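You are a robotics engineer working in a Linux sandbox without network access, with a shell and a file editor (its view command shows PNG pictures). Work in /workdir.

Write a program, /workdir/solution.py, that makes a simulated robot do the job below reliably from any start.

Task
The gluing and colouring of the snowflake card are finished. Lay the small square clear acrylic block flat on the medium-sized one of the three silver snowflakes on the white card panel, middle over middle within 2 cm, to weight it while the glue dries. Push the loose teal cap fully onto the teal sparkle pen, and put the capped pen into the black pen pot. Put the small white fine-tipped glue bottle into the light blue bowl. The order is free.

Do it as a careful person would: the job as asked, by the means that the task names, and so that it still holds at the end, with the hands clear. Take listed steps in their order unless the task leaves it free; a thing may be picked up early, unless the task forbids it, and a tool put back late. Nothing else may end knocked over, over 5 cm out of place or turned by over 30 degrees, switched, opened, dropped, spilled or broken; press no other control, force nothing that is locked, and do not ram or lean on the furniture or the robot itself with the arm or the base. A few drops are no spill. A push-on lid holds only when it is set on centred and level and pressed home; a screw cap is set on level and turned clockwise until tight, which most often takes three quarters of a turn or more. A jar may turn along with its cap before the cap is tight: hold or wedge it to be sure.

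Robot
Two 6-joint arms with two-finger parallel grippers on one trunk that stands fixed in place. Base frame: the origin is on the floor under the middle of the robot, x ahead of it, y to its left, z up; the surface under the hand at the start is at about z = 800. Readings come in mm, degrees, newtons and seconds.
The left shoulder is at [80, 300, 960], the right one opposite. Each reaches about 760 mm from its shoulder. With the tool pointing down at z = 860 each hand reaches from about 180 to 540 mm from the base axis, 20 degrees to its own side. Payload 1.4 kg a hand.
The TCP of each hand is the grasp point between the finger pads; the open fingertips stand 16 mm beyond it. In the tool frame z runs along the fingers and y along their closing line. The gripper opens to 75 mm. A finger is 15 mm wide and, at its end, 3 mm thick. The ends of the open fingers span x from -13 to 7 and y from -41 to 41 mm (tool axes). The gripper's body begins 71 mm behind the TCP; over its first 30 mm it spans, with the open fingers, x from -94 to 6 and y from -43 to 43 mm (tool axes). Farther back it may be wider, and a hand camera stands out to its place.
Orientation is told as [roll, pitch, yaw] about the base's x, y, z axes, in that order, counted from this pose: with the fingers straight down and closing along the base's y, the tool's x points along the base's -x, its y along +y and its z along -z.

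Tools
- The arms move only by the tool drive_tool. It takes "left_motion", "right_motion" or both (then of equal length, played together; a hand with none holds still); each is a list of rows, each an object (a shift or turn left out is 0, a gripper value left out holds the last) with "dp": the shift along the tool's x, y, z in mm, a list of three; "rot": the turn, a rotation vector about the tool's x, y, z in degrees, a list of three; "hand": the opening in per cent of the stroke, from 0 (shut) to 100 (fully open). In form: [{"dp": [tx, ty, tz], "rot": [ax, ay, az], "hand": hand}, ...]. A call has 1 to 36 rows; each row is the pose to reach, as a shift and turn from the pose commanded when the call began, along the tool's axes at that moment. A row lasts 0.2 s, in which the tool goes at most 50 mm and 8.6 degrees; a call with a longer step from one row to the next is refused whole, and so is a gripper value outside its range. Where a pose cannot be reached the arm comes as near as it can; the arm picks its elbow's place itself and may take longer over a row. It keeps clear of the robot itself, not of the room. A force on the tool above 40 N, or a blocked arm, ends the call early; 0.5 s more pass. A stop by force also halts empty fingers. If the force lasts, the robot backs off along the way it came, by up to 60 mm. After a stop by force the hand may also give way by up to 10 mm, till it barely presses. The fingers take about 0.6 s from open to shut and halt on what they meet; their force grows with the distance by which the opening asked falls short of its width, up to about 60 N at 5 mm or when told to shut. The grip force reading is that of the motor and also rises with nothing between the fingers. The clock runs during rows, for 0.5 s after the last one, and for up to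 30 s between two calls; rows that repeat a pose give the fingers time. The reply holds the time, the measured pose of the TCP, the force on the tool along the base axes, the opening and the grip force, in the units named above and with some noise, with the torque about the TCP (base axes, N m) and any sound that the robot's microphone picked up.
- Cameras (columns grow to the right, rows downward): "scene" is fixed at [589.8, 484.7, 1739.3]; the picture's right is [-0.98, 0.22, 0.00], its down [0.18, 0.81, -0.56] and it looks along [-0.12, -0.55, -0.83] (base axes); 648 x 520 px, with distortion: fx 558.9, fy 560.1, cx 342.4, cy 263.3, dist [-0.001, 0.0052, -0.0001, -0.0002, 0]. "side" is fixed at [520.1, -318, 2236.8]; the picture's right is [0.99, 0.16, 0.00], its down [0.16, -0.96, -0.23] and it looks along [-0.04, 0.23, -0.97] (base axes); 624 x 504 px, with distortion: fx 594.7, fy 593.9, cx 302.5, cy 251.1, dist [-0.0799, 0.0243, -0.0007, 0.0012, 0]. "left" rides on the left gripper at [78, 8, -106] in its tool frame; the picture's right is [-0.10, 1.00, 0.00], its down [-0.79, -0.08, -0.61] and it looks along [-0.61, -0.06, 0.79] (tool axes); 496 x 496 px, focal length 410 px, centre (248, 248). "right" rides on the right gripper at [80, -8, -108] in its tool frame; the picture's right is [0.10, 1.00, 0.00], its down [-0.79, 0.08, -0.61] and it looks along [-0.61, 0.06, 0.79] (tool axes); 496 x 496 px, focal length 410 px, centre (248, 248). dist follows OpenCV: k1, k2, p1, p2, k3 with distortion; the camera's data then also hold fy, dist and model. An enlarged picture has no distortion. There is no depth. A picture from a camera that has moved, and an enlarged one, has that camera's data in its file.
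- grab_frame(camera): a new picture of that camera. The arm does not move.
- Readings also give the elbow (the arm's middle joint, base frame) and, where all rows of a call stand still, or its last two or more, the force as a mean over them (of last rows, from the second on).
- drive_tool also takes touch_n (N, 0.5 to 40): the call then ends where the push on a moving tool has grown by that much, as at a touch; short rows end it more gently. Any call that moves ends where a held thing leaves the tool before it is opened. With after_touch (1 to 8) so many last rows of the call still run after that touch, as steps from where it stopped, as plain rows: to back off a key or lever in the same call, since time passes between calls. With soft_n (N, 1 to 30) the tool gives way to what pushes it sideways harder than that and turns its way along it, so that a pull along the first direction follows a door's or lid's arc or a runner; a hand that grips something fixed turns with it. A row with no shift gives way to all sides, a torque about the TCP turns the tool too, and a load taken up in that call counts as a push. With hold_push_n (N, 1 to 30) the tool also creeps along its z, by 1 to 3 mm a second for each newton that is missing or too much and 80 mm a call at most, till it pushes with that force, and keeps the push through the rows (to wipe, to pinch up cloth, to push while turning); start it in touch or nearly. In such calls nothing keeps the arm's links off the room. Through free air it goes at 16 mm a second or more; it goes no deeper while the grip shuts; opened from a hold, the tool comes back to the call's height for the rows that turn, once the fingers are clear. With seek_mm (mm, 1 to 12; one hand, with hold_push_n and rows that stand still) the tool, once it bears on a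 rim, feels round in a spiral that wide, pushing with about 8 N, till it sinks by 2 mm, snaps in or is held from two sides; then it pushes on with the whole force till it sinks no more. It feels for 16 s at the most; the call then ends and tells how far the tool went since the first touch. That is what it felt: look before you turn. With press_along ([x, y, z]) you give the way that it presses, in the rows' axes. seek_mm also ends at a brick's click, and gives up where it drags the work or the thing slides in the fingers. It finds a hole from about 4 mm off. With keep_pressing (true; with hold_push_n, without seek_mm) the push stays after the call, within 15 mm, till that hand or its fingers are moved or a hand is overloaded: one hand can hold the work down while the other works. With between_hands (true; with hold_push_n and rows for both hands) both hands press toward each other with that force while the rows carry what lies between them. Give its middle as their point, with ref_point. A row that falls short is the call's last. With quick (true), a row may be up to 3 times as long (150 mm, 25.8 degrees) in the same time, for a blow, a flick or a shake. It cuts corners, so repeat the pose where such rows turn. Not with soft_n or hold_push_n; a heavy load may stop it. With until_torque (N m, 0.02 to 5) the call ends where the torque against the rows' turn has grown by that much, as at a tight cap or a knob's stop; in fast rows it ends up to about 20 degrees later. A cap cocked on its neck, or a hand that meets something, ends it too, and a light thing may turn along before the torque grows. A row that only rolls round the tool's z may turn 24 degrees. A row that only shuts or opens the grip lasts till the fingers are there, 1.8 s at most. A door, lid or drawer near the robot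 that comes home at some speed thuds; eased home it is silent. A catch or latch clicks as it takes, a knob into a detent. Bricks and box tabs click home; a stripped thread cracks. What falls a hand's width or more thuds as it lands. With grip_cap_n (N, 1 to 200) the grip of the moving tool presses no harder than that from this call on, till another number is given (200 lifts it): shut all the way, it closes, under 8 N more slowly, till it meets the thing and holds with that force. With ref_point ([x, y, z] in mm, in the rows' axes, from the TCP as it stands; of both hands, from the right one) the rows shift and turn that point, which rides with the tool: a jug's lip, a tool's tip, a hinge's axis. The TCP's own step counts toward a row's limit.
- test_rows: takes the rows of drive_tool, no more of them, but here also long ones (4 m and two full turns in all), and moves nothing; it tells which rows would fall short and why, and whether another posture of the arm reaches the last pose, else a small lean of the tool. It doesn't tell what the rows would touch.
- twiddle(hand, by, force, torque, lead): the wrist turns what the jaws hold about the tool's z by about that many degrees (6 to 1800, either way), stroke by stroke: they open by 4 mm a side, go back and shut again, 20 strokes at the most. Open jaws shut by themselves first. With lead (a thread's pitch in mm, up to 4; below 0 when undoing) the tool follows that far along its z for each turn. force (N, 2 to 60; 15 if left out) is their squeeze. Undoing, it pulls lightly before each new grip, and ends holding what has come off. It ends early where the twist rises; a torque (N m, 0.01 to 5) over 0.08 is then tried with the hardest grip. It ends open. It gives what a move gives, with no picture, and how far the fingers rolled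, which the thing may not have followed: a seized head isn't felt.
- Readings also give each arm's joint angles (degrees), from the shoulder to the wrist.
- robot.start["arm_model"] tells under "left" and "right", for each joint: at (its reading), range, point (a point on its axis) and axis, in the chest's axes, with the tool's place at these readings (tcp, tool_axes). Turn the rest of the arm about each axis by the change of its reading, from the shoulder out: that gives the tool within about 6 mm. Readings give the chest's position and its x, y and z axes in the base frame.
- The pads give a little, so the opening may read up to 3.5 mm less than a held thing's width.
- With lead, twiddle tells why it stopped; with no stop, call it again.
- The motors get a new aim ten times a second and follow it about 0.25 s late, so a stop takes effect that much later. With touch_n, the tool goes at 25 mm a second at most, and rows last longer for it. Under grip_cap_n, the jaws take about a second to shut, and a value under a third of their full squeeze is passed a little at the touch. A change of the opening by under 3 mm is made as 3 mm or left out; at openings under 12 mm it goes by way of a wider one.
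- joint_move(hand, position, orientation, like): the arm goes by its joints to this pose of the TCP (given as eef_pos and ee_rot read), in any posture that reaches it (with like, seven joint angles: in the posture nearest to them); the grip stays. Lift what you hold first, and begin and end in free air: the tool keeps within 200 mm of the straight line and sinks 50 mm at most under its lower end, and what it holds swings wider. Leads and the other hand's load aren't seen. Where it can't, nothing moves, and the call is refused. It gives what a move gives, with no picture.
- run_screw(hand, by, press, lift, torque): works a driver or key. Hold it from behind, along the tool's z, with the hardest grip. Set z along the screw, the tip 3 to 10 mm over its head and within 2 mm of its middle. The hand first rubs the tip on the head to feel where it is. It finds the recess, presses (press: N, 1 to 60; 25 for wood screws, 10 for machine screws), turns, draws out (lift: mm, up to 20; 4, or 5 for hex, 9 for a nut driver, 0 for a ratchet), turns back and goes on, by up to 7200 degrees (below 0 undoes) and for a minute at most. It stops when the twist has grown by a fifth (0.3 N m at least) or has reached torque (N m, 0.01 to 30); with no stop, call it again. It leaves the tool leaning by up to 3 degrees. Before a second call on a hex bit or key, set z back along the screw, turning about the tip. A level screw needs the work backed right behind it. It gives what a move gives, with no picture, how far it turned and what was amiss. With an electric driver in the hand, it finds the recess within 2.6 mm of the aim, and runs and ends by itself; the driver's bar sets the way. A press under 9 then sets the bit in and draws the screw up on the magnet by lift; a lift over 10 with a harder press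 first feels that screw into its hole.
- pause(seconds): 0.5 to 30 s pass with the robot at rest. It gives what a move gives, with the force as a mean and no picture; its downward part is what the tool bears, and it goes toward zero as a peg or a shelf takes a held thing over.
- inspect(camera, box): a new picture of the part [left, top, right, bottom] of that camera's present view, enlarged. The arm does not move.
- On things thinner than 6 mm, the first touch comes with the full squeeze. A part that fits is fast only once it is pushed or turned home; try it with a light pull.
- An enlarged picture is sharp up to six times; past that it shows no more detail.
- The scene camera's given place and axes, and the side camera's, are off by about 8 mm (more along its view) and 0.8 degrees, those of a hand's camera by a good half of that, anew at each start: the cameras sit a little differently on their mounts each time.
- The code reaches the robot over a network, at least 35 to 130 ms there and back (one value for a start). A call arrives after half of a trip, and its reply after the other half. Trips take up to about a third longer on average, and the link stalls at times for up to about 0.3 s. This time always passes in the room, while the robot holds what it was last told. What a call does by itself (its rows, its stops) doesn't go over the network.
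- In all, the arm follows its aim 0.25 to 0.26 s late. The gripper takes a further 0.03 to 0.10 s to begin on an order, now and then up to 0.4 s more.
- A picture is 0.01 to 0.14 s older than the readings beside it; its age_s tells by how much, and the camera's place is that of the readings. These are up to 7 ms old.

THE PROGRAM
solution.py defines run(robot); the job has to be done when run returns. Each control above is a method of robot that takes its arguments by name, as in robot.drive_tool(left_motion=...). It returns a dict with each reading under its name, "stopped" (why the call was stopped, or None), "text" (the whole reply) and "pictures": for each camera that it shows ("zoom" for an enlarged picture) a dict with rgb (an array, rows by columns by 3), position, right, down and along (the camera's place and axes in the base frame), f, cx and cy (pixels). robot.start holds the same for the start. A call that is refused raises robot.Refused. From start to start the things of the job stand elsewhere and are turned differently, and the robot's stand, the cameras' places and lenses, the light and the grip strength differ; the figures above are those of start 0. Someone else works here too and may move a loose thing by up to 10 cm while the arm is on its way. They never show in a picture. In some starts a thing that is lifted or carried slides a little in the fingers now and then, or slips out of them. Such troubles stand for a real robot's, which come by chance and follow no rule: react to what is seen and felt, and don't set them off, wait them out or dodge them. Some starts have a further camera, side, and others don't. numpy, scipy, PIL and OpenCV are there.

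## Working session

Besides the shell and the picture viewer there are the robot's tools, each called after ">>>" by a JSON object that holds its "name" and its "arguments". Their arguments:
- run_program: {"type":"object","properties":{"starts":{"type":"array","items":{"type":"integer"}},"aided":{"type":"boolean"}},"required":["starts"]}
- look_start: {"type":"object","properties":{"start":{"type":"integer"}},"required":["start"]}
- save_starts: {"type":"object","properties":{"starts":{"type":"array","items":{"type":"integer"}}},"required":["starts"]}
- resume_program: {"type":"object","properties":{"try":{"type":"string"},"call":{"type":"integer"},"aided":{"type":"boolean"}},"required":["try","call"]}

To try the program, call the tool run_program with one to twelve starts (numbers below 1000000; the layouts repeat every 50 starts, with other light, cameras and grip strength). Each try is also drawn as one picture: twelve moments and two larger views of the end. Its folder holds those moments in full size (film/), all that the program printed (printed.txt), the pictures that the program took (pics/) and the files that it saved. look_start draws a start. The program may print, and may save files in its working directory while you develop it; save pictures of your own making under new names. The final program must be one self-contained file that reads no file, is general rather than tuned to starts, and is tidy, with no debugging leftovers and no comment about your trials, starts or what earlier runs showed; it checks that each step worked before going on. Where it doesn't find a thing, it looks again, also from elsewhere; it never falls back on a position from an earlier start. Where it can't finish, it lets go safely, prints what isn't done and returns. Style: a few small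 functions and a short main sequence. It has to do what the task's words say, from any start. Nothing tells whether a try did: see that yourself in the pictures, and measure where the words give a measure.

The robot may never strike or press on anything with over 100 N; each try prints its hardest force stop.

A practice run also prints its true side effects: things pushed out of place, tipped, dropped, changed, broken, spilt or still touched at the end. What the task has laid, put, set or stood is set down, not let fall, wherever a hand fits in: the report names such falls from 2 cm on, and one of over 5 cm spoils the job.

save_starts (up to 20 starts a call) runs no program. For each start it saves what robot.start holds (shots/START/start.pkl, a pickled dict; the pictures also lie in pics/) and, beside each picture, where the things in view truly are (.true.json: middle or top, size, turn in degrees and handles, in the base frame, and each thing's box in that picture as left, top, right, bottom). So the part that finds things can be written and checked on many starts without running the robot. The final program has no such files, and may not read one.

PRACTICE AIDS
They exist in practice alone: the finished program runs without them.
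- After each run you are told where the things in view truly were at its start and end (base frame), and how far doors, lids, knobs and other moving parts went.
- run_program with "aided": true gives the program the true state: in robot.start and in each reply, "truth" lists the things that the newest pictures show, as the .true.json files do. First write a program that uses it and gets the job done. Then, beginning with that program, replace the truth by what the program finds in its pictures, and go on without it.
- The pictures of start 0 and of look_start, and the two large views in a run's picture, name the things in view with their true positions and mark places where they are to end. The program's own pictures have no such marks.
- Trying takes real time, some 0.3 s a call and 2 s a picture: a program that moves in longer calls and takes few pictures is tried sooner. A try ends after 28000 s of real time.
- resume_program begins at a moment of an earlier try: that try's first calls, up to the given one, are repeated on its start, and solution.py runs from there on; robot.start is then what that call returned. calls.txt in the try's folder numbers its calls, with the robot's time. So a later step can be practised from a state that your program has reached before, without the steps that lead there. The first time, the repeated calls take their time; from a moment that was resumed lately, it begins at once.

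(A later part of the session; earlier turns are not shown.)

```bash
cd /workdir; cat src/30_arm.py src/40_calib.py src/50_bench.py
```

```text
# ---------------------------------------------------------------- the arms

FULL_OPENING = 75.0
FINGERTIPS = np.array([[6.0, -39.0, 16.0], [6.0, 39.0, 16.0]])
PADS = np.array([-3.0, 0.0, 10.0])  # where the fingers pinch a thin thing
TRUNK = np.array([[0, y, 135, 905] for y in range(-400, 401, 50)], float)
TABLE_TOP = np.array([[500, 0, 2000, TABLE + 5]])
EMPTY_WAITS = [(290, 340, 1090, 0)]  # x, y, z and heading of the left hand
LOADED_WAITS = [(440, 220, 1130, 0), (430, 40, 1100, -35), (440, 480, 1130, 25)]


@lru_cache
def hand_points(opening):
    """Points all over the hand and its camera, in tool axes."""
    points = []
    for z in range(16, -57, -12):
        for x in np.linspace(7, max(-94, -5 - 1.05 * (16 - z) - 1.3 * max(0, -27 - z)), 8):
            points += [(x, s * (opening / 2 + t), z) for s in (-1, 1) for t in (0, 3 + 0.3 * (16 - z))]
    points += product(np.linspace(-94, 6, 8), np.linspace(-45, 45, 7), (-71, -86, -101))
    points += [(-44, 0, z) + 33 * level(a) for z in range(-120, -201, -20) for a in range(0, 360, 30)]
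    points += [(x, y, -120) for x in range(-10, 80, 10) for y in (-10, 10)]
    points += [(89 + x, y, z - 120) for x, z in ((17, 2), (-17, -2), (2, -17), (-2, 17)) for y in (-22, 0, 22)]
    return np.array(points, float)


def gap_to(balls, posts):
    """The least gap between balls (x, y, z, radius) and upright cylinders (x, y, radius, top)."""
    beside = cdist(balls[:, :2], posts[:, :2]) - posts[:, 2]
    return (np.maximum(beside, balls[:, 2:3] - posts[:, 3]) - balls[:, 3:]).min()


def gap_between(balls, others):
    return (cdist(balls[:, :3], others[:, :3]) - balls[:, 3:] - others[:, 3]).min()


def as_row(step):
    return {"dp": list(step[:3]), "rot": list(step[3:])}


def eased(count):
    t = np.arange(1, count + 1) / count
    return t * t * (3 - 2 * t)


class Arm:
    """One arm, worked in true poses: its readings are corrected by what calibration found."""

    def __init__(self, robot, name, readings):
        self.robot, self.name, self.side, self.readings = robot, name, SIDES[name], readings
        self.mount = compose(inverse(self.read_pose()), camera_pose(robot.start["pictures"][name]))
        self.home = self.read_pose()
        self.errors = np.zeros(24)  # joint offsets, sag, the offsets of tool and camera, and a shift
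        self.grey = np.full(3, 170.0)
        self.held = None  # what it holds, with its pose in tool axes
        self.as_gripped = None  # its camera's view of that before the lift
        self.partner = None

    def read_pose(self):
        axes = Rotation.from_euler("xyz", self.readings[self.name + "_ee_rot"], degrees=True).as_matrix()
        return np.array(self.readings[self.name + "_eef_pos"], float), axes @ TOOL_DOWN

    def to_true(self, read):
        """Each joint is off by its own offset, by sag, and by its share, to first order, of a fixed shift."""
        q, behind, ahead = (solve_joints(self.side, shifted(read, t * self.errors[21:]))[0] for t in (0, -0.01, 0.01))
        levers = np.array([[1, 0.6, 0.25], [0, 1, 0.4], [0, 0, 1]]) @ np.sin(link_angles(q))
        bend = np.sin(np.radians(min(q[2] - FOREARM_BEND, 90))) ** 2
        share = 50 * (ahead - behind) * bend / (bend + 0.009)
        bent = q + self.errors[:6] + np.r_[0, self.errors[6:9] * levers, 0, 0] + share
        tool = compose(read, compose(inverse(forward(self.side, q)), forward(self.side, bent)))
        return nudge(tool, self.errors[9:15])

    def aim(self, true):
        """The pose that is read at a true one, and the room to the arm's limits, less if it is not quite met."""
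        q, room = solve_joints(self.side, true)
        read, tries = shifted(forward(self.side, q - self.errors[:6]), -self.errors[21:]), []
        while len(tries) < 7 and (len(tries) < 2 or tries[-1][0] > 0.1):
            rest = compose(inverse(self.to_true(read)), true)
            tries.append((np.linalg.norm(rest[0]), compose(read, rest)))
            read = tries[-1][1]
        miss, read = min(tries, key=lambda attempt: attempt[0])
        return read, min(room, solve_joints(self.side, read)[1] - 5 * miss)

    def to_read(self, true):
        return self.aim(true)[0]

    def pose(self):
        return self.to_true(self.read_pose())

    def opening(self):
        return self.readings[self.name + "_grip_width"]

    def room(self, pose):
        return self.aim(pose)[1]

    def corrected(self, picture):
        tool = self.to_true(compose(camera_pose(picture), inverse(self.mount)))
        return compose(tool, nudge(self.mount, self.errors[15:21]))

    def holding(self):
        """The pose of what it holds."""
        return compose(self.pose(), self.held.pose)

    def carrying(self, pose):
        """The hand's pose that puts what it holds at this pose."""
        return compose(pose, inverse(self.held.pose))

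    def check_hold(self):
        if self.held and self.opening() < self.held.shape.width() - 5:
            name, self.held = self.held.shape.name, None
            raise Trouble(f"the {self.name} hand has lost the {name}")

    def balls(self, pose, opening=None):
        """Balls that cover the forearm, the hand and what it holds."""
        points = hand_points(round(self.opening() if opening is None else opening))
        if self.held:
            body = self.held.shape.points()
            spine = np.linspace(body.min(axis=0) * X, body.max(axis=0) * X, 12)
            points = np.vstack([points, placed(self.held.pose, np.vstack([body[::3], spine]))])
        elbow, wrist, joint = arm_points(self.side, solve_joints(self.side, pose)[0])
        outward = np.cross(joint - wrist, np.cross(Z, joint - [60, 300 * self.side, 0]))
        links = np.vstack([np.linspace(elbow, wrist, 8), joint, joint - 65 * unit(outward)])
        return np.vstack([np.c_[placed(pose, points), np.zeros(len(points))], np.c_[links, np.full(len(links), 42)]])

    def clearance(self, pose, posts, opening=None):
        return gap_to(self.balls(pose, opening), np.vstack([TRUNK, posts]))

    def drive(self, steps, **options):
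        """Run rows, given as steps from the present aim. A stop of the call is Trouble."""
        self.call([as_row(step) for step in steps], **options)
        if self.readings["stopped"]:
            raise Trouble(f"{self.name} hand: {self.readings['stopped']}")
        self.check_hold()

    def call(self, rows, **options):
        self.readings.update(self.robot.drive_tool(**{self.name + "_motion": rows}, **options))

    def grip(self, opening, force=200):
        self.call([{"hand": min(100.0, 100 * opening / FULL_OPENING)}], grip_cap_n=force)

    def step(self, goal, speed=60):
        """One straight move from where the hand is read to be, which also takes out its lag."""
        step = difference(self.read_pose(), self.to_read(goal))
        rows = max(np.linalg.norm(step[:3]) / (0.2 * speed), np.linalg.norm(step[3:]) / 4)
        self.drive([step * t for t in eased(min(int(rows) + 1, 36))])

    def shift(self, vector, speed=25):
        """Move the aim without turning it, which leaves the wrist's friction undisturbed."""
        rows = int(np.linalg.norm(vector) / (0.2 * speed)) + 2
        self.drive([np.r_[vector @ self.pose()[1] * t, 0, 0, 0] for t in eased(rows)])

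    def settle(self, goal, within=1.2, tries=5):
        for _ in range(tries):
            miss = difference(self.pose(), goal)
            if np.linalg.norm(miss[:3]) < within and np.linalg.norm(miss[3:]) < 0.5 * within:
                break
            self.step(goal)

    def slide(self, goal, stops=(0.3, 0.7, 1.0), speed=60):
        """Go along a straight line, coming back onto it at each stop."""
        start = self.pose()
        for t in stops:
            self.step(nudge(start, difference(start, goal) * t), speed)

    def joint_path(self, poses):
        joints = [solve_joints(self.side, self.to_read(pose))[0] for pose in poses]
        return np.vstack([np.linspace(a, b, int(abs(b - a).max() / 2.5) + 2) for a, b in zip(joints, joints[1:])])

    def route(self, goal, posts):
        """A joint path to the goal that keeps off the posts, the table and the other arm, rising only as needed."""
        if self.room(goal) < 0:
            raise Trouble(f"the {self.name} hand does not reach so far")
        start, routes = self.pose(), []
        other = self.partner.balls(self.partner.pose())
        groups = [TRUNK, TABLE_TOP, *posts[:, None]]

        def gaps(pose):
            balls = self.balls(pose)
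            return np.array([gap_between(balls, other), *(gap_to(balls, group) for group in groups)])

        wanted = np.minimum(25, np.minimum(gaps(start), gaps(goal)) - 3)
        for first, last in sorted(product((0, 50, 110, 180, 260), repeat=2), key=sum):
            path = self.joint_path([start, self.raised(start, first), self.raised(goal, last), goal])
            least = np.min([gaps(self.to_true(forward(self.side, q))) for q in path], axis=0)
            if (least >= wanted).all():
                return path
            routes.append((least[least < wanted].min(), path))
        gap, path = max(routes, key=lambda route: route[0])
        if gap < 5:
            raise Trouble(f"the {self.name} hand finds no free way")
        return path

    def raised(self, pose, height):
        """The pose so much higher, its fingers swung forward as far as the arm needs for that."""
        hinge = level(bearing(pose[0] - [60, 300 * self.side, 0]) - 90)
        options = [(pose[0] + Z * height, turn(hinge * swing) @ pose[1]) for swing in range(0, 50, 10)]
        return next((option for option in options if height and self.room(option) > 3), pose)

    def travel(self, goal, posts):
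        """Follow a free route, slowly where the arm is stretched, and let the hand come to rest."""
        path = self.route(goal, posts)
        poses = [forward(self.side, q) for q in path]
        legs = np.array([difference(a, b) for a, b in zip(poses, poses[1:])])
        stretch = 1 / np.sin(np.radians(np.clip(path[:, 2] - FOREARM_BEND, 18, 90)))
        spans = np.linalg.norm(legs[:, :3], axis=1) / 30, np.linalg.norm(legs[:, 3:], axis=1) / 5, 15 * abs(np.diff(stretch))
        clock = np.cumsum(np.r_[0, np.max(spans, axis=0) + 1e-3])
        places = np.interp(eased(int(clock[-1]) + 2) * clock[-1], clock, np.arange(len(clock)))
        rows = [nudge(poses[int(t)], legs[min(int(t), len(legs) - 1)] * (t % 1)) for t in places] + 6 * poses[-1:]
        base = self.read_pose()
        for first in range(0, len(rows), 36):
            self.drive([difference(base, row) for row in rows[first:first + 36]])
            base = rows[first:first + 36][-1]
        self.settle(goal, within=4, tries=2)

    def park(self, posts, *sights):
        """Wait out of the way and clear of these lines of sight; with a load, well over the table."""
        options = [(np.array([x, y * self.side, z]), attitude(heading * self.side, 48))
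                   for x, y, z, heading in (LOADED_WAITS if self.held else EMPTY_WAITS)]
        avoided = np.vstack([self.partner.balls(self.partner.pose()), *sights])
        pose = max(options, key=lambda pose: min(gap_between(self.balls(pose), avoided), 20))
        if np.linalg.norm(self.pose()[0] - pose[0]) > 15:
            self.travel(pose, posts)

    def view(self, picture):
        return View(picture, self.corrected(picture), self.grey)


class FixedCamera:
    """A camera in the room, with the correction to its given pose."""

    def __init__(self, robot, name):
        self.robot, self.name = robot, name
        self.error, self.grey = np.zeros(6), np.full(3, 170.0)

    def view(self, picture):
        return View(picture, nudge(camera_pose(picture), self.error), self.grey)

    def sight(self, thing):
        """Balls that fill its line of sight to a thing."""
        eye = self.robot.start["pictures"][self.name]["position"]
        return np.linspace([*thing.pose[0], thing.shape.width() / 2 + 20], [*eye, 0], 60)


def look(camera, points=None):
    """A new view from an arm's or a fixed camera, enlarged to show the points if any are given."""
    robot, name = camera.robot, camera.name
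    if points is None:
        return camera.view(robot.grab_frame(camera=name)["pictures"][name])
    whole = camera.view(robot.start["pictures"][name])
    if isinstance(camera, Arm):
        whole.pose = compose(camera.pose(), nudge(camera.mount, camera.errors[15:21]))
    size = np.array(whole.picture["rgb"].shape[1::-1])
    pixels = whole.project(np.reshape(points, (-1, 3))).clip(0, size)
    half = size * np.clip((np.ptp(pixels, axis=0) / size).max(), 1 / 6, 1) / 2
    middle = np.clip((pixels.min(axis=0) + pixels.max(axis=0)) / 2, half, size - half)
    box = [int(round(v)) for v in (*(middle - half), *(middle + half))]
    return camera.view(robot.inspect(camera=name, box=box)["pictures"]["zoom"])


# ---------------------------------------------------------------- calibration

ERROR_SPREAD = np.r_[0.3, 0.4, 0.5, 4, 3, 4, [0.3] * 3, [1.2] * 3, 0.3, 0.3, 0.8, 4, 4, 7, [0.3] * 3, [30] * 3]
VIEW_SPREAD = np.r_[np.full(3, 1.0), np.full(3, 0.15)]


def viewpoints(arm, target, posts):
    """Free poses, each as unlike the earlier ones as can be, whose camera looks down on the target."""
    ahead, options = bearing(target - [60, 300 * arm.side, 0]), []
    for swing, pitch, roll, aside, distance in product(range(-60, 61, 20), (45, 55, 65, 75, 85), range(-90, 91, 30),
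                                                       (-0.3, 0, 0.3), (220, 280, 340, 400)):
        axes = attitude(ahead + swing, pitch, roll)
        sight = axes @ arm.mount[1] @ unit(np.array([aside, -0.36, 1]))
        pose = target - distance * sight - axes @ arm.mount[0], axes
        if sight[2] < -0.45 and pose[0][2] > TABLE + 85:
            q, room = solve_joints(arm.side, pose)
            if room > 6:
                options.append((pose, q))
    joints = np.array([q for _, q in options]) * [2, 1, 1, 1, 1.5, 0.7]
    novelty = 1000 - np.linalg.norm(joints - joints.mean(axis=0), axis=1)
    while novelty.max() > 0:
        best = np.argmax(novelty)
        if arm.clearance(options[best][0], posts) > 40:
            yield options[best][0]
            novelty = np.minimum(novelty, np.linalg.norm(joints - joints[best], axis=1))
        novelty[best] = 0


def survey_mat(arm, flake, posts):
    """Pictures of the mat from varied postures, each with the camera's pose over the mat."""
    pictures, sightings = [], []
    for pose in islice(viewpoints(arm, flake, posts), 14):
        arm.travel(pose, posts)
        view = look(arm)
        pictures.append(view.picture)
        over_mat = pose_over_mat(view, flake)
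        if over_mat is not None:
            sightings.append((view.picture, over_mat))
            arm.grey = mat_colour(view, flake)
        if len(sightings) == 6:
            break
    arm.park(posts)
    if len(sightings) < 3:
        raise Trouble(f"the {arm.name} camera does not make out the mat")
    return sightings, fingertip_pixels(pictures)


def calibrate(arms, surveys, flake):
    """Fit each arm's errors so that its camera poses agree with the mat. Gives the mat's pose."""

    def misfit(x):
        mat, parts = (at_height(x, CARD), turn(Z * x[2])), [x[2:3] / 1.0]
        for arm, (sightings, tips), errors in zip(arms, surveys, x[3:].reshape(len(arms), -1)):
            arm.errors = errors
            own_view = View(sightings[0][0], nudge(arm.mount, errors[15:21]), arm.grey)
            parts += [errors / ERROR_SPREAD, (arm.to_true(arm.home)[0] - arm.home[0]) / 2]
            parts += [(own_view.project(FINGERTIPS) - tips).ravel()]
            parts += [difference(arm.corrected(picture), compose(mat, over_mat)) / VIEW_SPREAD
                      for picture, over_mat in sightings]
        return np.concatenate(parts)

    x = least_squares(misfit, np.r_[flake[:2], np.zeros(1 + len(arms) * len(ERROR_SPREAD))]).x
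    x = least_squares(misfit, x, loss="soft_l1", f_scale=2).x
    misfit(x)
    return at_height(x, CARD), turn(Z * x[2])


def calibrate_fixed(camera, mat):
    view = look(camera, patch(mat[0], 200, 200))
    over_mat = pose_over_mat(view, mat[0])
    if over_mat is not None:
        camera.error = difference(camera_pose(view.picture), compose(mat, over_mat))
    camera.grey = mat_colour(view, mat[0])


# ---------------------------------------------------------------- finding things

class Bench:
    """The robot at its table, and where it has last seen each thing."""

    def __init__(self, robot):
        readings = dict(robot.start)
        self.left, self.right = self.arms = [Arm(robot, name, readings) for name in SIDES]
        self.left.partner, self.right.partner = self.right, self.left
        self.cameras = [FixedCamera(robot, name) for name in ("scene", "side") if name in robot.start["pictures"]]
        self.seen, self.tiles, self.first_tiles = {}, {}, {}
        self.doubted = []  # sightings on which a grasp has failed
        self.flake = self.mat = None
        self.bare_pot = None  # the teal seen over the pot before the pen went in
        self.pen = PEN  # CAPPED_PEN once the cap has snapped on

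    def posts(self, *without):
        return np.vstack([np.zeros((0, 4)), *(s.posts() for name, s in self.seen.items() if name not in without)])

    def park(self, showing=None):
        sights = [self.cameras[0].sight(showing)] if showing else []
        for arm in self.arms:
            arm.park(self.posts(), *sights)

    def lookouts(self):
        """Cameras with the table in view: first those in the room, then that of each free hand, held high."""
        yield from self.cameras
        for arm in self.arms:
            for (reach, pitch), swing in product(((330, 82), (440, 62)), (20, -15, -45)):
                pose = [60, 300 * arm.side, 1045] + reach * level(swing * arm.side), attitude(swing * arm.side, pitch)
                if not arm.held and arm.room(pose) > 3 and arm.clearance(pose, self.posts()) > 20:
                    arm.partner.park(self.posts())
                    arm.travel(pose, self.posts())
                    yield arm

    def grounded(self, guess):
        """The guess, raised if the mat lies under it."""
        lift = (CARD - TABLE) * (abs(guess.pose[0] - self.mat)[:2] < MAT_HALF).all()
        return replace(guess, pose=shifted(guess.pose, lift * Z))

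    def hidden(self, camera, view, guess):
        """Whether another thing is known to be at that place or in front of it, or an arm is in the way."""
        sight = np.vstack([at_height(guess.pose[0], TABLE), np.linspace(guess.pose[0], view.pose[0], 100)])
        sight = np.c_[sight, np.zeros(len(sight))]
        return (gap_to(sight, np.vstack([TRUNK, self.posts(guess.shape.name)])) < 2
                or any(gap_between(sight, arm.balls(arm.pose())) < 12 for arm in self.arms if arm is not camera))

    def guesses(self, camera, shapes):
        """The likeliest places for a thing on the part of the table that the arms reach, tile by tile.

        Any straight edge is like a standing block, so that is only looked for where the table has changed.
        """
        rough, whole = [], isinstance(camera, Arm) and look(camera)
        for tile in product(self.mat[0] + [-305, -85], self.mat[1] + [-390, -130, 130, 390]):
            key = camera, tile, self.left.readings["time"]
            view = self.tiles[key] = whole or self.tiles.get(key) or look(camera, patch(at_height(tile, TABLE), 190, 190))
            first = whole or camera.view(self.first_tiles.setdefault((camera, tile), view.picture))
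            for shape in shapes:
                shown = Change(view.picture, view.pose, view.grey, first) if shape is STANDING_BLOCK else view
                fits = match(shown, shape, on_table(shape, tile), (115, 130), 2.0, shape.turns, count=2)
                rough += [(self.grounded(guess), shown) for guess in fits]
        rough = [(guess, view) for guess, view in rough if not self.hidden(camera, view, guess)]
        rough.sort(key=lambda pair: -pair[0].score)
        return sorted((refine(view, guess) for guess, view in rough[:5]), key=lambda guess: -guess.score)

    def doubts(self, sighting):
        return sum(old.shape is sighting.shape and np.linalg.norm(old.pose[0] - sighting.pose[0]) < 15
                   for old in self.doubted)

    def belief(self, sighting):
        """Its score, less far out and for each grasp that failed there. A standing cap also looks like a lying one."""
        nearness = 1 - np.linalg.norm(sighting.pose[0] - self.mat + 250 * X) / 2000
        return sighting.score * nearness * 0.65 ** self.doubts(sighting) * (1.25 if sighting.shape is STANDING_CAP else 1)

    def search(self, shapes):
        """The likeliest place that an enlarged picture bears out, from the first camera that shows any."""
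        for camera in self.lookouts():
            guesses = self.guesses(camera, shapes)
            checked = [inspect(camera, guess) for guess in guesses[:3]
                       if guess.score > max(0.5 * guess.shape.enough, 0.6 * guesses[0].score)]
            if any(checked):
                return max(filter(None, checked), key=self.belief)
        raise Trouble(f"the {shapes[0].name} is not to be seen")

    def find(self, shape):
        """Look for a thing, first where it was, and note its place."""
        self.park(self.seen.get(shape.name))
        last = self.seen.pop(shape.name, None)
        found = last and last not in self.doubted and inspect(self.cameras[0], last)
        if not found or found.score < 0.7 * last.score:
            found = self.search(POSTURES.get(shape.name, (shape,)))
        self.seen[shape.name] = found
        return found

    def check_in_place(self, thing):
        """It is Trouble if the cameras that have a free view of a thing no longer see it there."""
        free = [camera for camera in self.cameras
                if all(gap_between(camera.sight(thing), arm.balls(arm.pose())) > -10 for arm in self.arms)]
        if free and not any(now and np.linalg.norm(now.pose[0] - thing.pose[0]) < 12
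                            for now in (inspect(camera, thing) for camera in free)):
            raise Trouble(f"the {thing.shape.name} is no longer where it was seen")


def inspect(camera, guess):
    """The thing as an enlarged picture of the guessed place shows it, or None."""
    view = look(camera, placed(guess.pose, guess.shape.points()) + 25 * slab(1, 0)[:, None])
    found = refine(view, match(view, guess.shape, guess.pose, 16, 2.0, guess.shape.turns)[0])
    return found if found.score > found.shape.enough else None


def get_ready(bench):
    """Clear the view, find the card, calibrate arms and cameras on the mat and see where the things are."""
    for arm in bench.arms:
        arm.step(shifted(arm.pose(), Z * (TABLE + 190 - arm.pose()[0][2])), speed=120)
    bench.park()
    for camera in bench.lookouts():
        flake, score = find_flake(look(camera), [620, 0], (330, 400))
        if score > 0.055:
            bench.flake, bench.mat = flake, flake + MAT_MIDDLE
            break
    else:
        raise Trouble("the snowflake card is not to be seen")
    for camera in bench.cameras:
        calibrate_fixed(camera, (flake, np.eye(3)))
    roughly = bench.find(POT).posts() + [0, 0, 20, 0]
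    mat = calibrate(bench.arms, [survey_mat(arm, flake, roughly) for arm in bench.arms], flake)
    bench.flake, bench.mat = mat[0], mat[0] + MAT_MIDDLE
    for camera in bench.cameras:
        calibrate_fixed(camera, mat)
    for shape in (POT, BOWL, PEN, BOTTLE, BLOCK, CAP):
        with suppress(Trouble):
            bench.find(shape)
```

```bash
cd /workdir; cat src/60_handling.py src/80_main.py
```

```text
# ---------------------------------------------------------------- picking up and setting down

@dataclass
class Grasp:
    """A way to take a thing, told in the thing's own frame."""
    arm: Arm
    heading: float
    pitch: float
    along: float  # from the thing's origin to the fingertips, along the hand's heading
    merit: float = 0.0
    height: float = 1.5  # of the hand's lowest point over what the thing lies on

    def pose(self, sighting):
        heading = bearing(sighting.pose[1][:, 0]) + self.heading
        axes, ground = attitude(heading, self.pitch), sighting.pose[0][2] - sighting.shape.height
        point = sighting.pose[0] + self.along * level(heading) - 10 * axes[:, 2]
        return at_height(point, ground + self.height - (hand_points(0) @ axes[2]).min()), axes

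    def hover(self, sighting):
        """The pose from which the hand's camera looks down on it as steeply as it can with all of it in view."""
        pose = nudge(self.pose(sighting), np.r_[-85 * Z, 0, 0, 0])
        points = placed(inverse(pose), placed(sighting.pose, sighting.shape.points())) - self.arm.mount[0]
        return nudge(pose, np.r_[X * (points[:, 0] + 0.22 * points[:, 2]).max(), 0, 0, 0])


def gape_for(shape):
    return min(shape.width() + 24, FULL_OPENING)


def best_grasp(bench, sighting, grasps):
    """Of the grasps within reach, the one with the most merit and room, or None, after its rating."""
    posts, gape, rated = bench.posts(sighting.shape.name), gape_for(sighting.shape), []
    for grasp in grasps:
        arm, pose, hover = grasp.arm, grasp.pose(sighting), grasp.hover(sighting)
        room = min(arm.room(p) for p in (pose, hover, shifted(pose, 40 * Z)))
        if room > 3:
            gap = min(arm.clearance(pose, posts, gape), arm.clearance(shifted(pose, 40 * Z), posts, gape),
                      arm.clearance(hover, posts, FULL_OPENING))
            if gap > -8:
                rated.append((grasp.merit + min(room, 12) + min(gap, 30) + 3 * min(gap, 8), grasp))
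    return max(rated, key=lambda option: option[0], default=(-999, None))


def confirm(bench, arm, before):
    """Look at a thing again from close by. It is Trouble if it is not where it was seen.

    A tilted thing seems shifted from here, so a place at which it was found twice over is believed.
    """
    view, shape = look(arm), before.shape
    now = refine(view, match(view, shape, before.pose, 24, 1.5, range(-15, 16, 5) if len(shape.turns) > 1 else [0])[0])
    if now.score > 0.07 and np.linalg.norm(now.pose[0] - before.pose[0]) < 14:
        return now
    if bench.doubts(before) and before.score + now.score > 2 * shape.enough:
        return before
    bench.doubted.append(before)
    raise Trouble(f"the {shape.name} is no longer where it was seen")


def take_hold(arm, thing, force):
    """Shut the fingers on a thing and note how it lies between them: centred, and square to them."""
    arm.grip(0, force)
    if not -5 < arm.opening() - thing.shape.width() < 4:
        raise Trouble(f"the {arm.name} hand misses the {thing.shape.name}")
    place, axes = compose(inverse(arm.pose()), thing.pose)
    side = axes[:, 0] if abs(axes[1, 0]) < 0.7 else axes[:, 1]
    arm.held = Sighting(thing.shape, (place * [1, 0, 1], turn_onto(side, side * [1, 0, 1]) @ axes))


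def lift(bench, sighting, grasp):
    """Look at a thing again from close by, grip it and lift it. Gives the arm."""
    arm = grasp.arm
    if arm.held:
        empty_hands(bench)
    arm.partner.park(bench.posts())
    arm.grip(FULL_OPENING)
    arm.travel(grasp.hover(sighting), bench.posts())
    closer = confirm(bench, arm, sighting)
    bench.doubted.append(sighting)
    pose = grasp.pose(closer)
    arm.grip(gape_for(sighting.shape))
    arm.slide(shifted(pose, 35 * Z), (0.5, 1))
    arm.slide(pose, (0.4, 0.8, 1), speed=40)
    arm.settle(pose, within=1.5, tries=2)
    take_hold(arm, closer, sighting.shape.squeeze)
    arm.as_gripped = look(arm)
    del bench.seen[sighting.shape.name], bench.doubted[-1]
    arm.slide(shifted(pose, 40 * Z), (0.4, 1), speed=50)
    return arm


def pick_up(bench, sighting, grasps):
    """Lift a thing in the best of these ways. If it lies too far or badly for all, it is first moved to the middle."""
    grasp = best_grasp(bench, sighting, grasps)[1]
    if grasp:
        return lift(bench, sighting, grasp)
    shape, others = sighting.shape, []
    period, length = min(shape.turns.stop, 180), np.ptp(shape.points()[:, 0])
    for arm, heading, pitch, part in product(bench.arms, range(0, 360, 10), (37, 42, 50, 60, 75, 90), (-0.35, -0.2, 0, 0.25)):
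        skew = min(heading % period, -heading % period)
        if skew <= 30:
            merit = pitch / 10 - skew / 2 - 40 * abs(part) - 40 * bool(arm.held)
            others.append(Grasp(arm, heading, pitch, part * length, merit))
    grasp = best_grasp(bench, sighting, others)[1]
    if not grasp:
        raise Trouble(f"no hand can get at the {shape.name}")
    set_down(bench, lift(bench, sighting, grasp), grasps)
    raise Trouble(f"the {shape.name} had to be moved first")


def let_go(arm, back, extra=12):
    """Open just enough and draw the fingers away by that shift."""
    arm.grip(arm.opening() + extra)
    arm.held = None
    arm.slide(shifted(arm.pose(), back), (0.3, 1))


def resting(arm):
    """The hand's pitch at which what it holds comes down squarely on the table, and the TCP's height then."""
    points = np.vstack([hand_points(0), placed(arm.held.pose, arm.held.shape.points())])

    def awkwardness(pitch):
        up = attitude(0, pitch)[2]
        slope = arm.held.pose[1][:, 0] @ up
        return arm.held.pose[0] @ up - (points @ up).min() + 40 * abs(slope) * np.sqrt(1.001 - slope**2)

    pitch = min(range(36, 114), key=awkwardness)
    return pitch, TABLE + 1 - (points @ attitude(0, pitch)[2]).min()


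def set_down(bench, arm, grasps=()):
    """Lay what a hand holds on the bare table before the mat, where there is room and one of these grasps will work."""
    (pitch, height), held = resting(arm), arm.held

    def merit(pose):
        room = min(arm.room(pose), arm.room(shifted(pose, 40 * Z)), 10)
        gap = min(arm.clearance(pose, bench.posts(), FULL_OPENING), 40)
        place, axes = compose(pose, held.pose)
        lying = Sighting(held.shape, on_table(held.shape, place, bearing(axes[:, 0])))
        regrasp = best_grasp(bench, lying, grasps if room > 3 and gap > 5 else ())[0]
        return regrasp + 5 * room + gap - (abs(place[1]) + place[0]) / 8

    pose = max(((at_height((bench.mat[0] - MAT_HALF[0] - x, y), height), attitude(heading, pitch))
                for x, y, heading in product((90, 130, 170), range(-120, 121, 40), range(-90, 91, 20))), key=merit)
    arm.partner.park(bench.posts())
    arm.travel(shifted(pose, 40 * Z), bench.posts())
    arm.slide(pose, (0.5, 0.85, 1), speed=30)
    let_go(arm, 50 * Z)
    bench.seen[held.shape.name] = Sighting(held.shape, on_table(held.shape, compose(pose, held.pose)[0]), 1.0)
    bench.find(held.shape)


def empty_hands(bench):
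    """Lay down what the hands hold. A pen that is held by its end is first passed to the other hand."""
    for arm in bench.arms:
        if arm.held and resting(arm)[1] > TABLE + 60:
            with suppress(Trouble):
                pass_pen(bench, arm, ACROSS_FINGERS[arm.partner.name])
                arm = arm.partner
        if arm.held:
            set_down(bench, arm)


def holder(bench, shape):
    return next((arm for arm in bench.arms if arm.held and arm.held.shape is shape), None)


# ---------------------------------------------------------------- the glue

def pick_up_glue(bench):
    grasps = [Grasp(bench.right, heading, pitch, 0, -abs(pitch - 65) / 4 - heading / 30, 3)
              for heading, pitch in product((0, 180), range(45, 91, 5))]
    return pick_up(bench, bench.find(BOTTLE), grasps)


def glue_is_in(bowl, camera):
    guess = at_height(bowl.pose[0], TABLE + 25), np.eye(3)
    view = look(camera, None if isinstance(camera, Arm) else patch(guess[0], 80, 80))
    return match(view, BOTTLE, guess, 20, 1.5, BOTTLE.turns)[0].score > 0.09


def put_glue_in_bowl(bench):
    bowl = bench.find(BOWL)
    if not holder(bench, BOTTLE) and BOTTLE.name not in bench.seen and any(glue_is_in(bowl, c) for c in bench.cameras):
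        return
    arm = holder(bench, BOTTLE) or pick_up_glue(bench)
    options = [arm.carrying((at_height(bowl.pose[0], TABLE + 29) - 2 * level(heading), turn(Z * heading) @ turn(Y * -16)))
               for heading in range(0, 360, 10)]
    posts = bench.posts(BOWL.name)
    pose = max(options, key=lambda p: min(arm.room(p), arm.room(shifted(p, 55 * Z)), arm.clearance(p, posts), 40))
    arm.travel(shifted(pose, 55 * Z), bench.posts())
    pose = shifted(pose, confirm(bench, arm, bowl).pose[0] - bowl.pose[0])
    arm.slide(pose, (0.5, 0.85, 1), speed=40)
    let_go(arm, 60 * Z)
    if not glue_is_in(confirm(bench, arm, bowl), arm):
        raise Trouble("the glue bottle is not seen in the bowl")


# ---------------------------------------------------------------- the block

def block_on_flake(bench, arm, held):
    """The hand's pose that sets the block, so held, down on the snowflake, after what that pose is worth.

    At the end of the arm's reach the hand comes in flatter and the block is laid a little short.
    """
    ahead, options = bearing(bench.flake - [60, 300 * arm.side, 0]), []
    pitch, corners = np.degrees(np.arcsin(-held[1][2, 2])), placed(held, BLOCK.points())
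    for short, tilt in product(range(0, 16, 3), range(0, 15, 2)):
        up = attitude(0, pitch - tilt)[2]
        lowest = (np.vstack([hand_points(48), corners]) @ up).min()
        drop = (corners @ up).min() - lowest
        for swing in (0, -15, 15, -30, 30):
            axes = attitude(ahead + swing, pitch - tilt)
            pose = at_height(bench.flake - short * level(ahead) - axes @ held[0], CARD + 2.5 - lowest), axes
            if drop > 17 or (room := arm.room(pose)) < 2:
                break
            gap = min(arm.clearance(pose, bench.posts(BLOCK.name), FULL_OPENING), 25)
            options.append((gap + min(room, 10) / 2 - short**2 / 8 - tilt - 2 * drop - abs(swing) / 10, pose))
            if gap == 25:
                break
    return max(options, key=lambda option: option[0], default=(-999, None))


def pick_up_block(bench):
    block, grasps = bench.find(BLOCK), []
    if block.shape is STANDING_BLOCK:
        from_the_side = [Grasp(arm, heading, 37, 0, height=25) for arm, heading in product(bench.arms, (0, 180))]
        set_down(bench, pick_up(bench, block, from_the_side))
        raise Trouble("the block had to be laid flat first")
    for arm, pitch, along in product(bench.arms, (42, 46, 52, 60), (-20, -14, -7, 0)):
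        held = compose(inverse(Grasp(arm, 0, pitch, along).pose(block)), block.pose)
        merit = block_on_flake(bench, arm, held)[0] + along / 3 + pitch / 5
        grasps += [Grasp(arm, heading, pitch, along, merit) for heading in range(0, 360, 90) if merit > -500]
    if not grasps:
        raise Trouble("the snowflake is out of reach")
    return pick_up(bench, block, grasps)


def follow_flake(bench):
    """Note it if the card has been moved."""
    flake, score = find_flake(look(bench.cameras[0], patch(bench.flake, 150, 150)), bench.flake, 135)
    if score > 0.06 and np.linalg.norm(flake - bench.flake) > 6:
        bench.flake = flake


def check_block(bench, laid):
    follow_flake(bench)
    for camera in bench.lookouts():
        view = look(camera, patch(laid[0], 80, 80))
        block = refine(view, match(view, BLOCK, laid, 30, 1.5, range(-20, 21, 5))[0])
        if block.score > BLOCK.enough:
            bench.seen[BLOCK.name] = block
            if np.linalg.norm(block.pose[0] - bench.flake) < 17:
                return
            break
    raise Trouble("the block is not seen in the middle of the snowflake")


def lay_block_on_flake(bench):
    follow_flake(bench)
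    arm = holder(bench, BLOCK) or pick_up_block(bench)
    follow_flake(bench)
    pose = block_on_flake(bench, arm, arm.held.pose)[1]
    if pose is None:
        raise Trouble("the snowflake is out of reach")
    back = 35 * Z - 20 * level(bearing(pose[1][:, 2]))
    arm.travel(shifted(pose, back), bench.posts())
    arm.slide(shifted(pose, 8 * Z), (0.6, 1), speed=40)
    arm.slide(pose, (0.6, 1), speed=30)
    laid = at_height(arm.holding()[0], CARD + BLOCK.height), turn(Z * bearing(arm.holding()[1][:, 0]))
    let_go(arm, back, extra=16)
    bench.park()
    check_block(bench, laid)


# ---------------------------------------------------------------- the whole job

def recover(bench):
    """After a mishap: note what has slipped out, free empty fingers and go back to the waiting places."""
    bench.left.readings.update(bench.left.robot.pause(seconds=1))
    for arm in bench.arms:
        with suppress(Trouble):
            arm.check_hold()
    for arm in bench.arms:
        if not arm.held:
            arm.grip(arm.opening() + 16)
        if arm.pose()[0][2] < TABLE + 60:
            arm.slide(shifted(arm.pose(), 50 * Z))
    bench.park()


def persist(bench, step):
    """Try a step until it is done or the same trouble has come four times. A repeat makes it start afresh."""
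    mishaps, troubles = (Trouble, bench.left.robot.Refused, ValueError, cv2.error), []
    while True:
        try:
            step(bench)
            return True
        except mishaps as trouble:
            print(f"Setback: {trouble}.")
            troubles.append(str(trouble))
        repeats = troubles.count(troubles[-1])
        give_up = repeats == 4 or len(troubles) == 12
        for remedy in (recover, empty_hands, recover) if give_up or repeats == 2 else (recover,):
            with suppress(*mishaps):
                remedy(bench)
        if give_up:
            return False


def run(robot):
    bench = Bench(robot)
    jobs = {"the glue bottle is not in the bowl": put_glue_in_bowl,
            "the pen is not capped and in the pot": cap_and_pot_pen,
            "the block is not on the snowflake": lay_block_on_flake}
    ready = persist(bench, get_ready)
    undone = [lack for lack, job in jobs.items() if not (ready and persist(bench, job))]
    print(f"Not done: {'; '.join(undone)}." if undone else "Done.")
```

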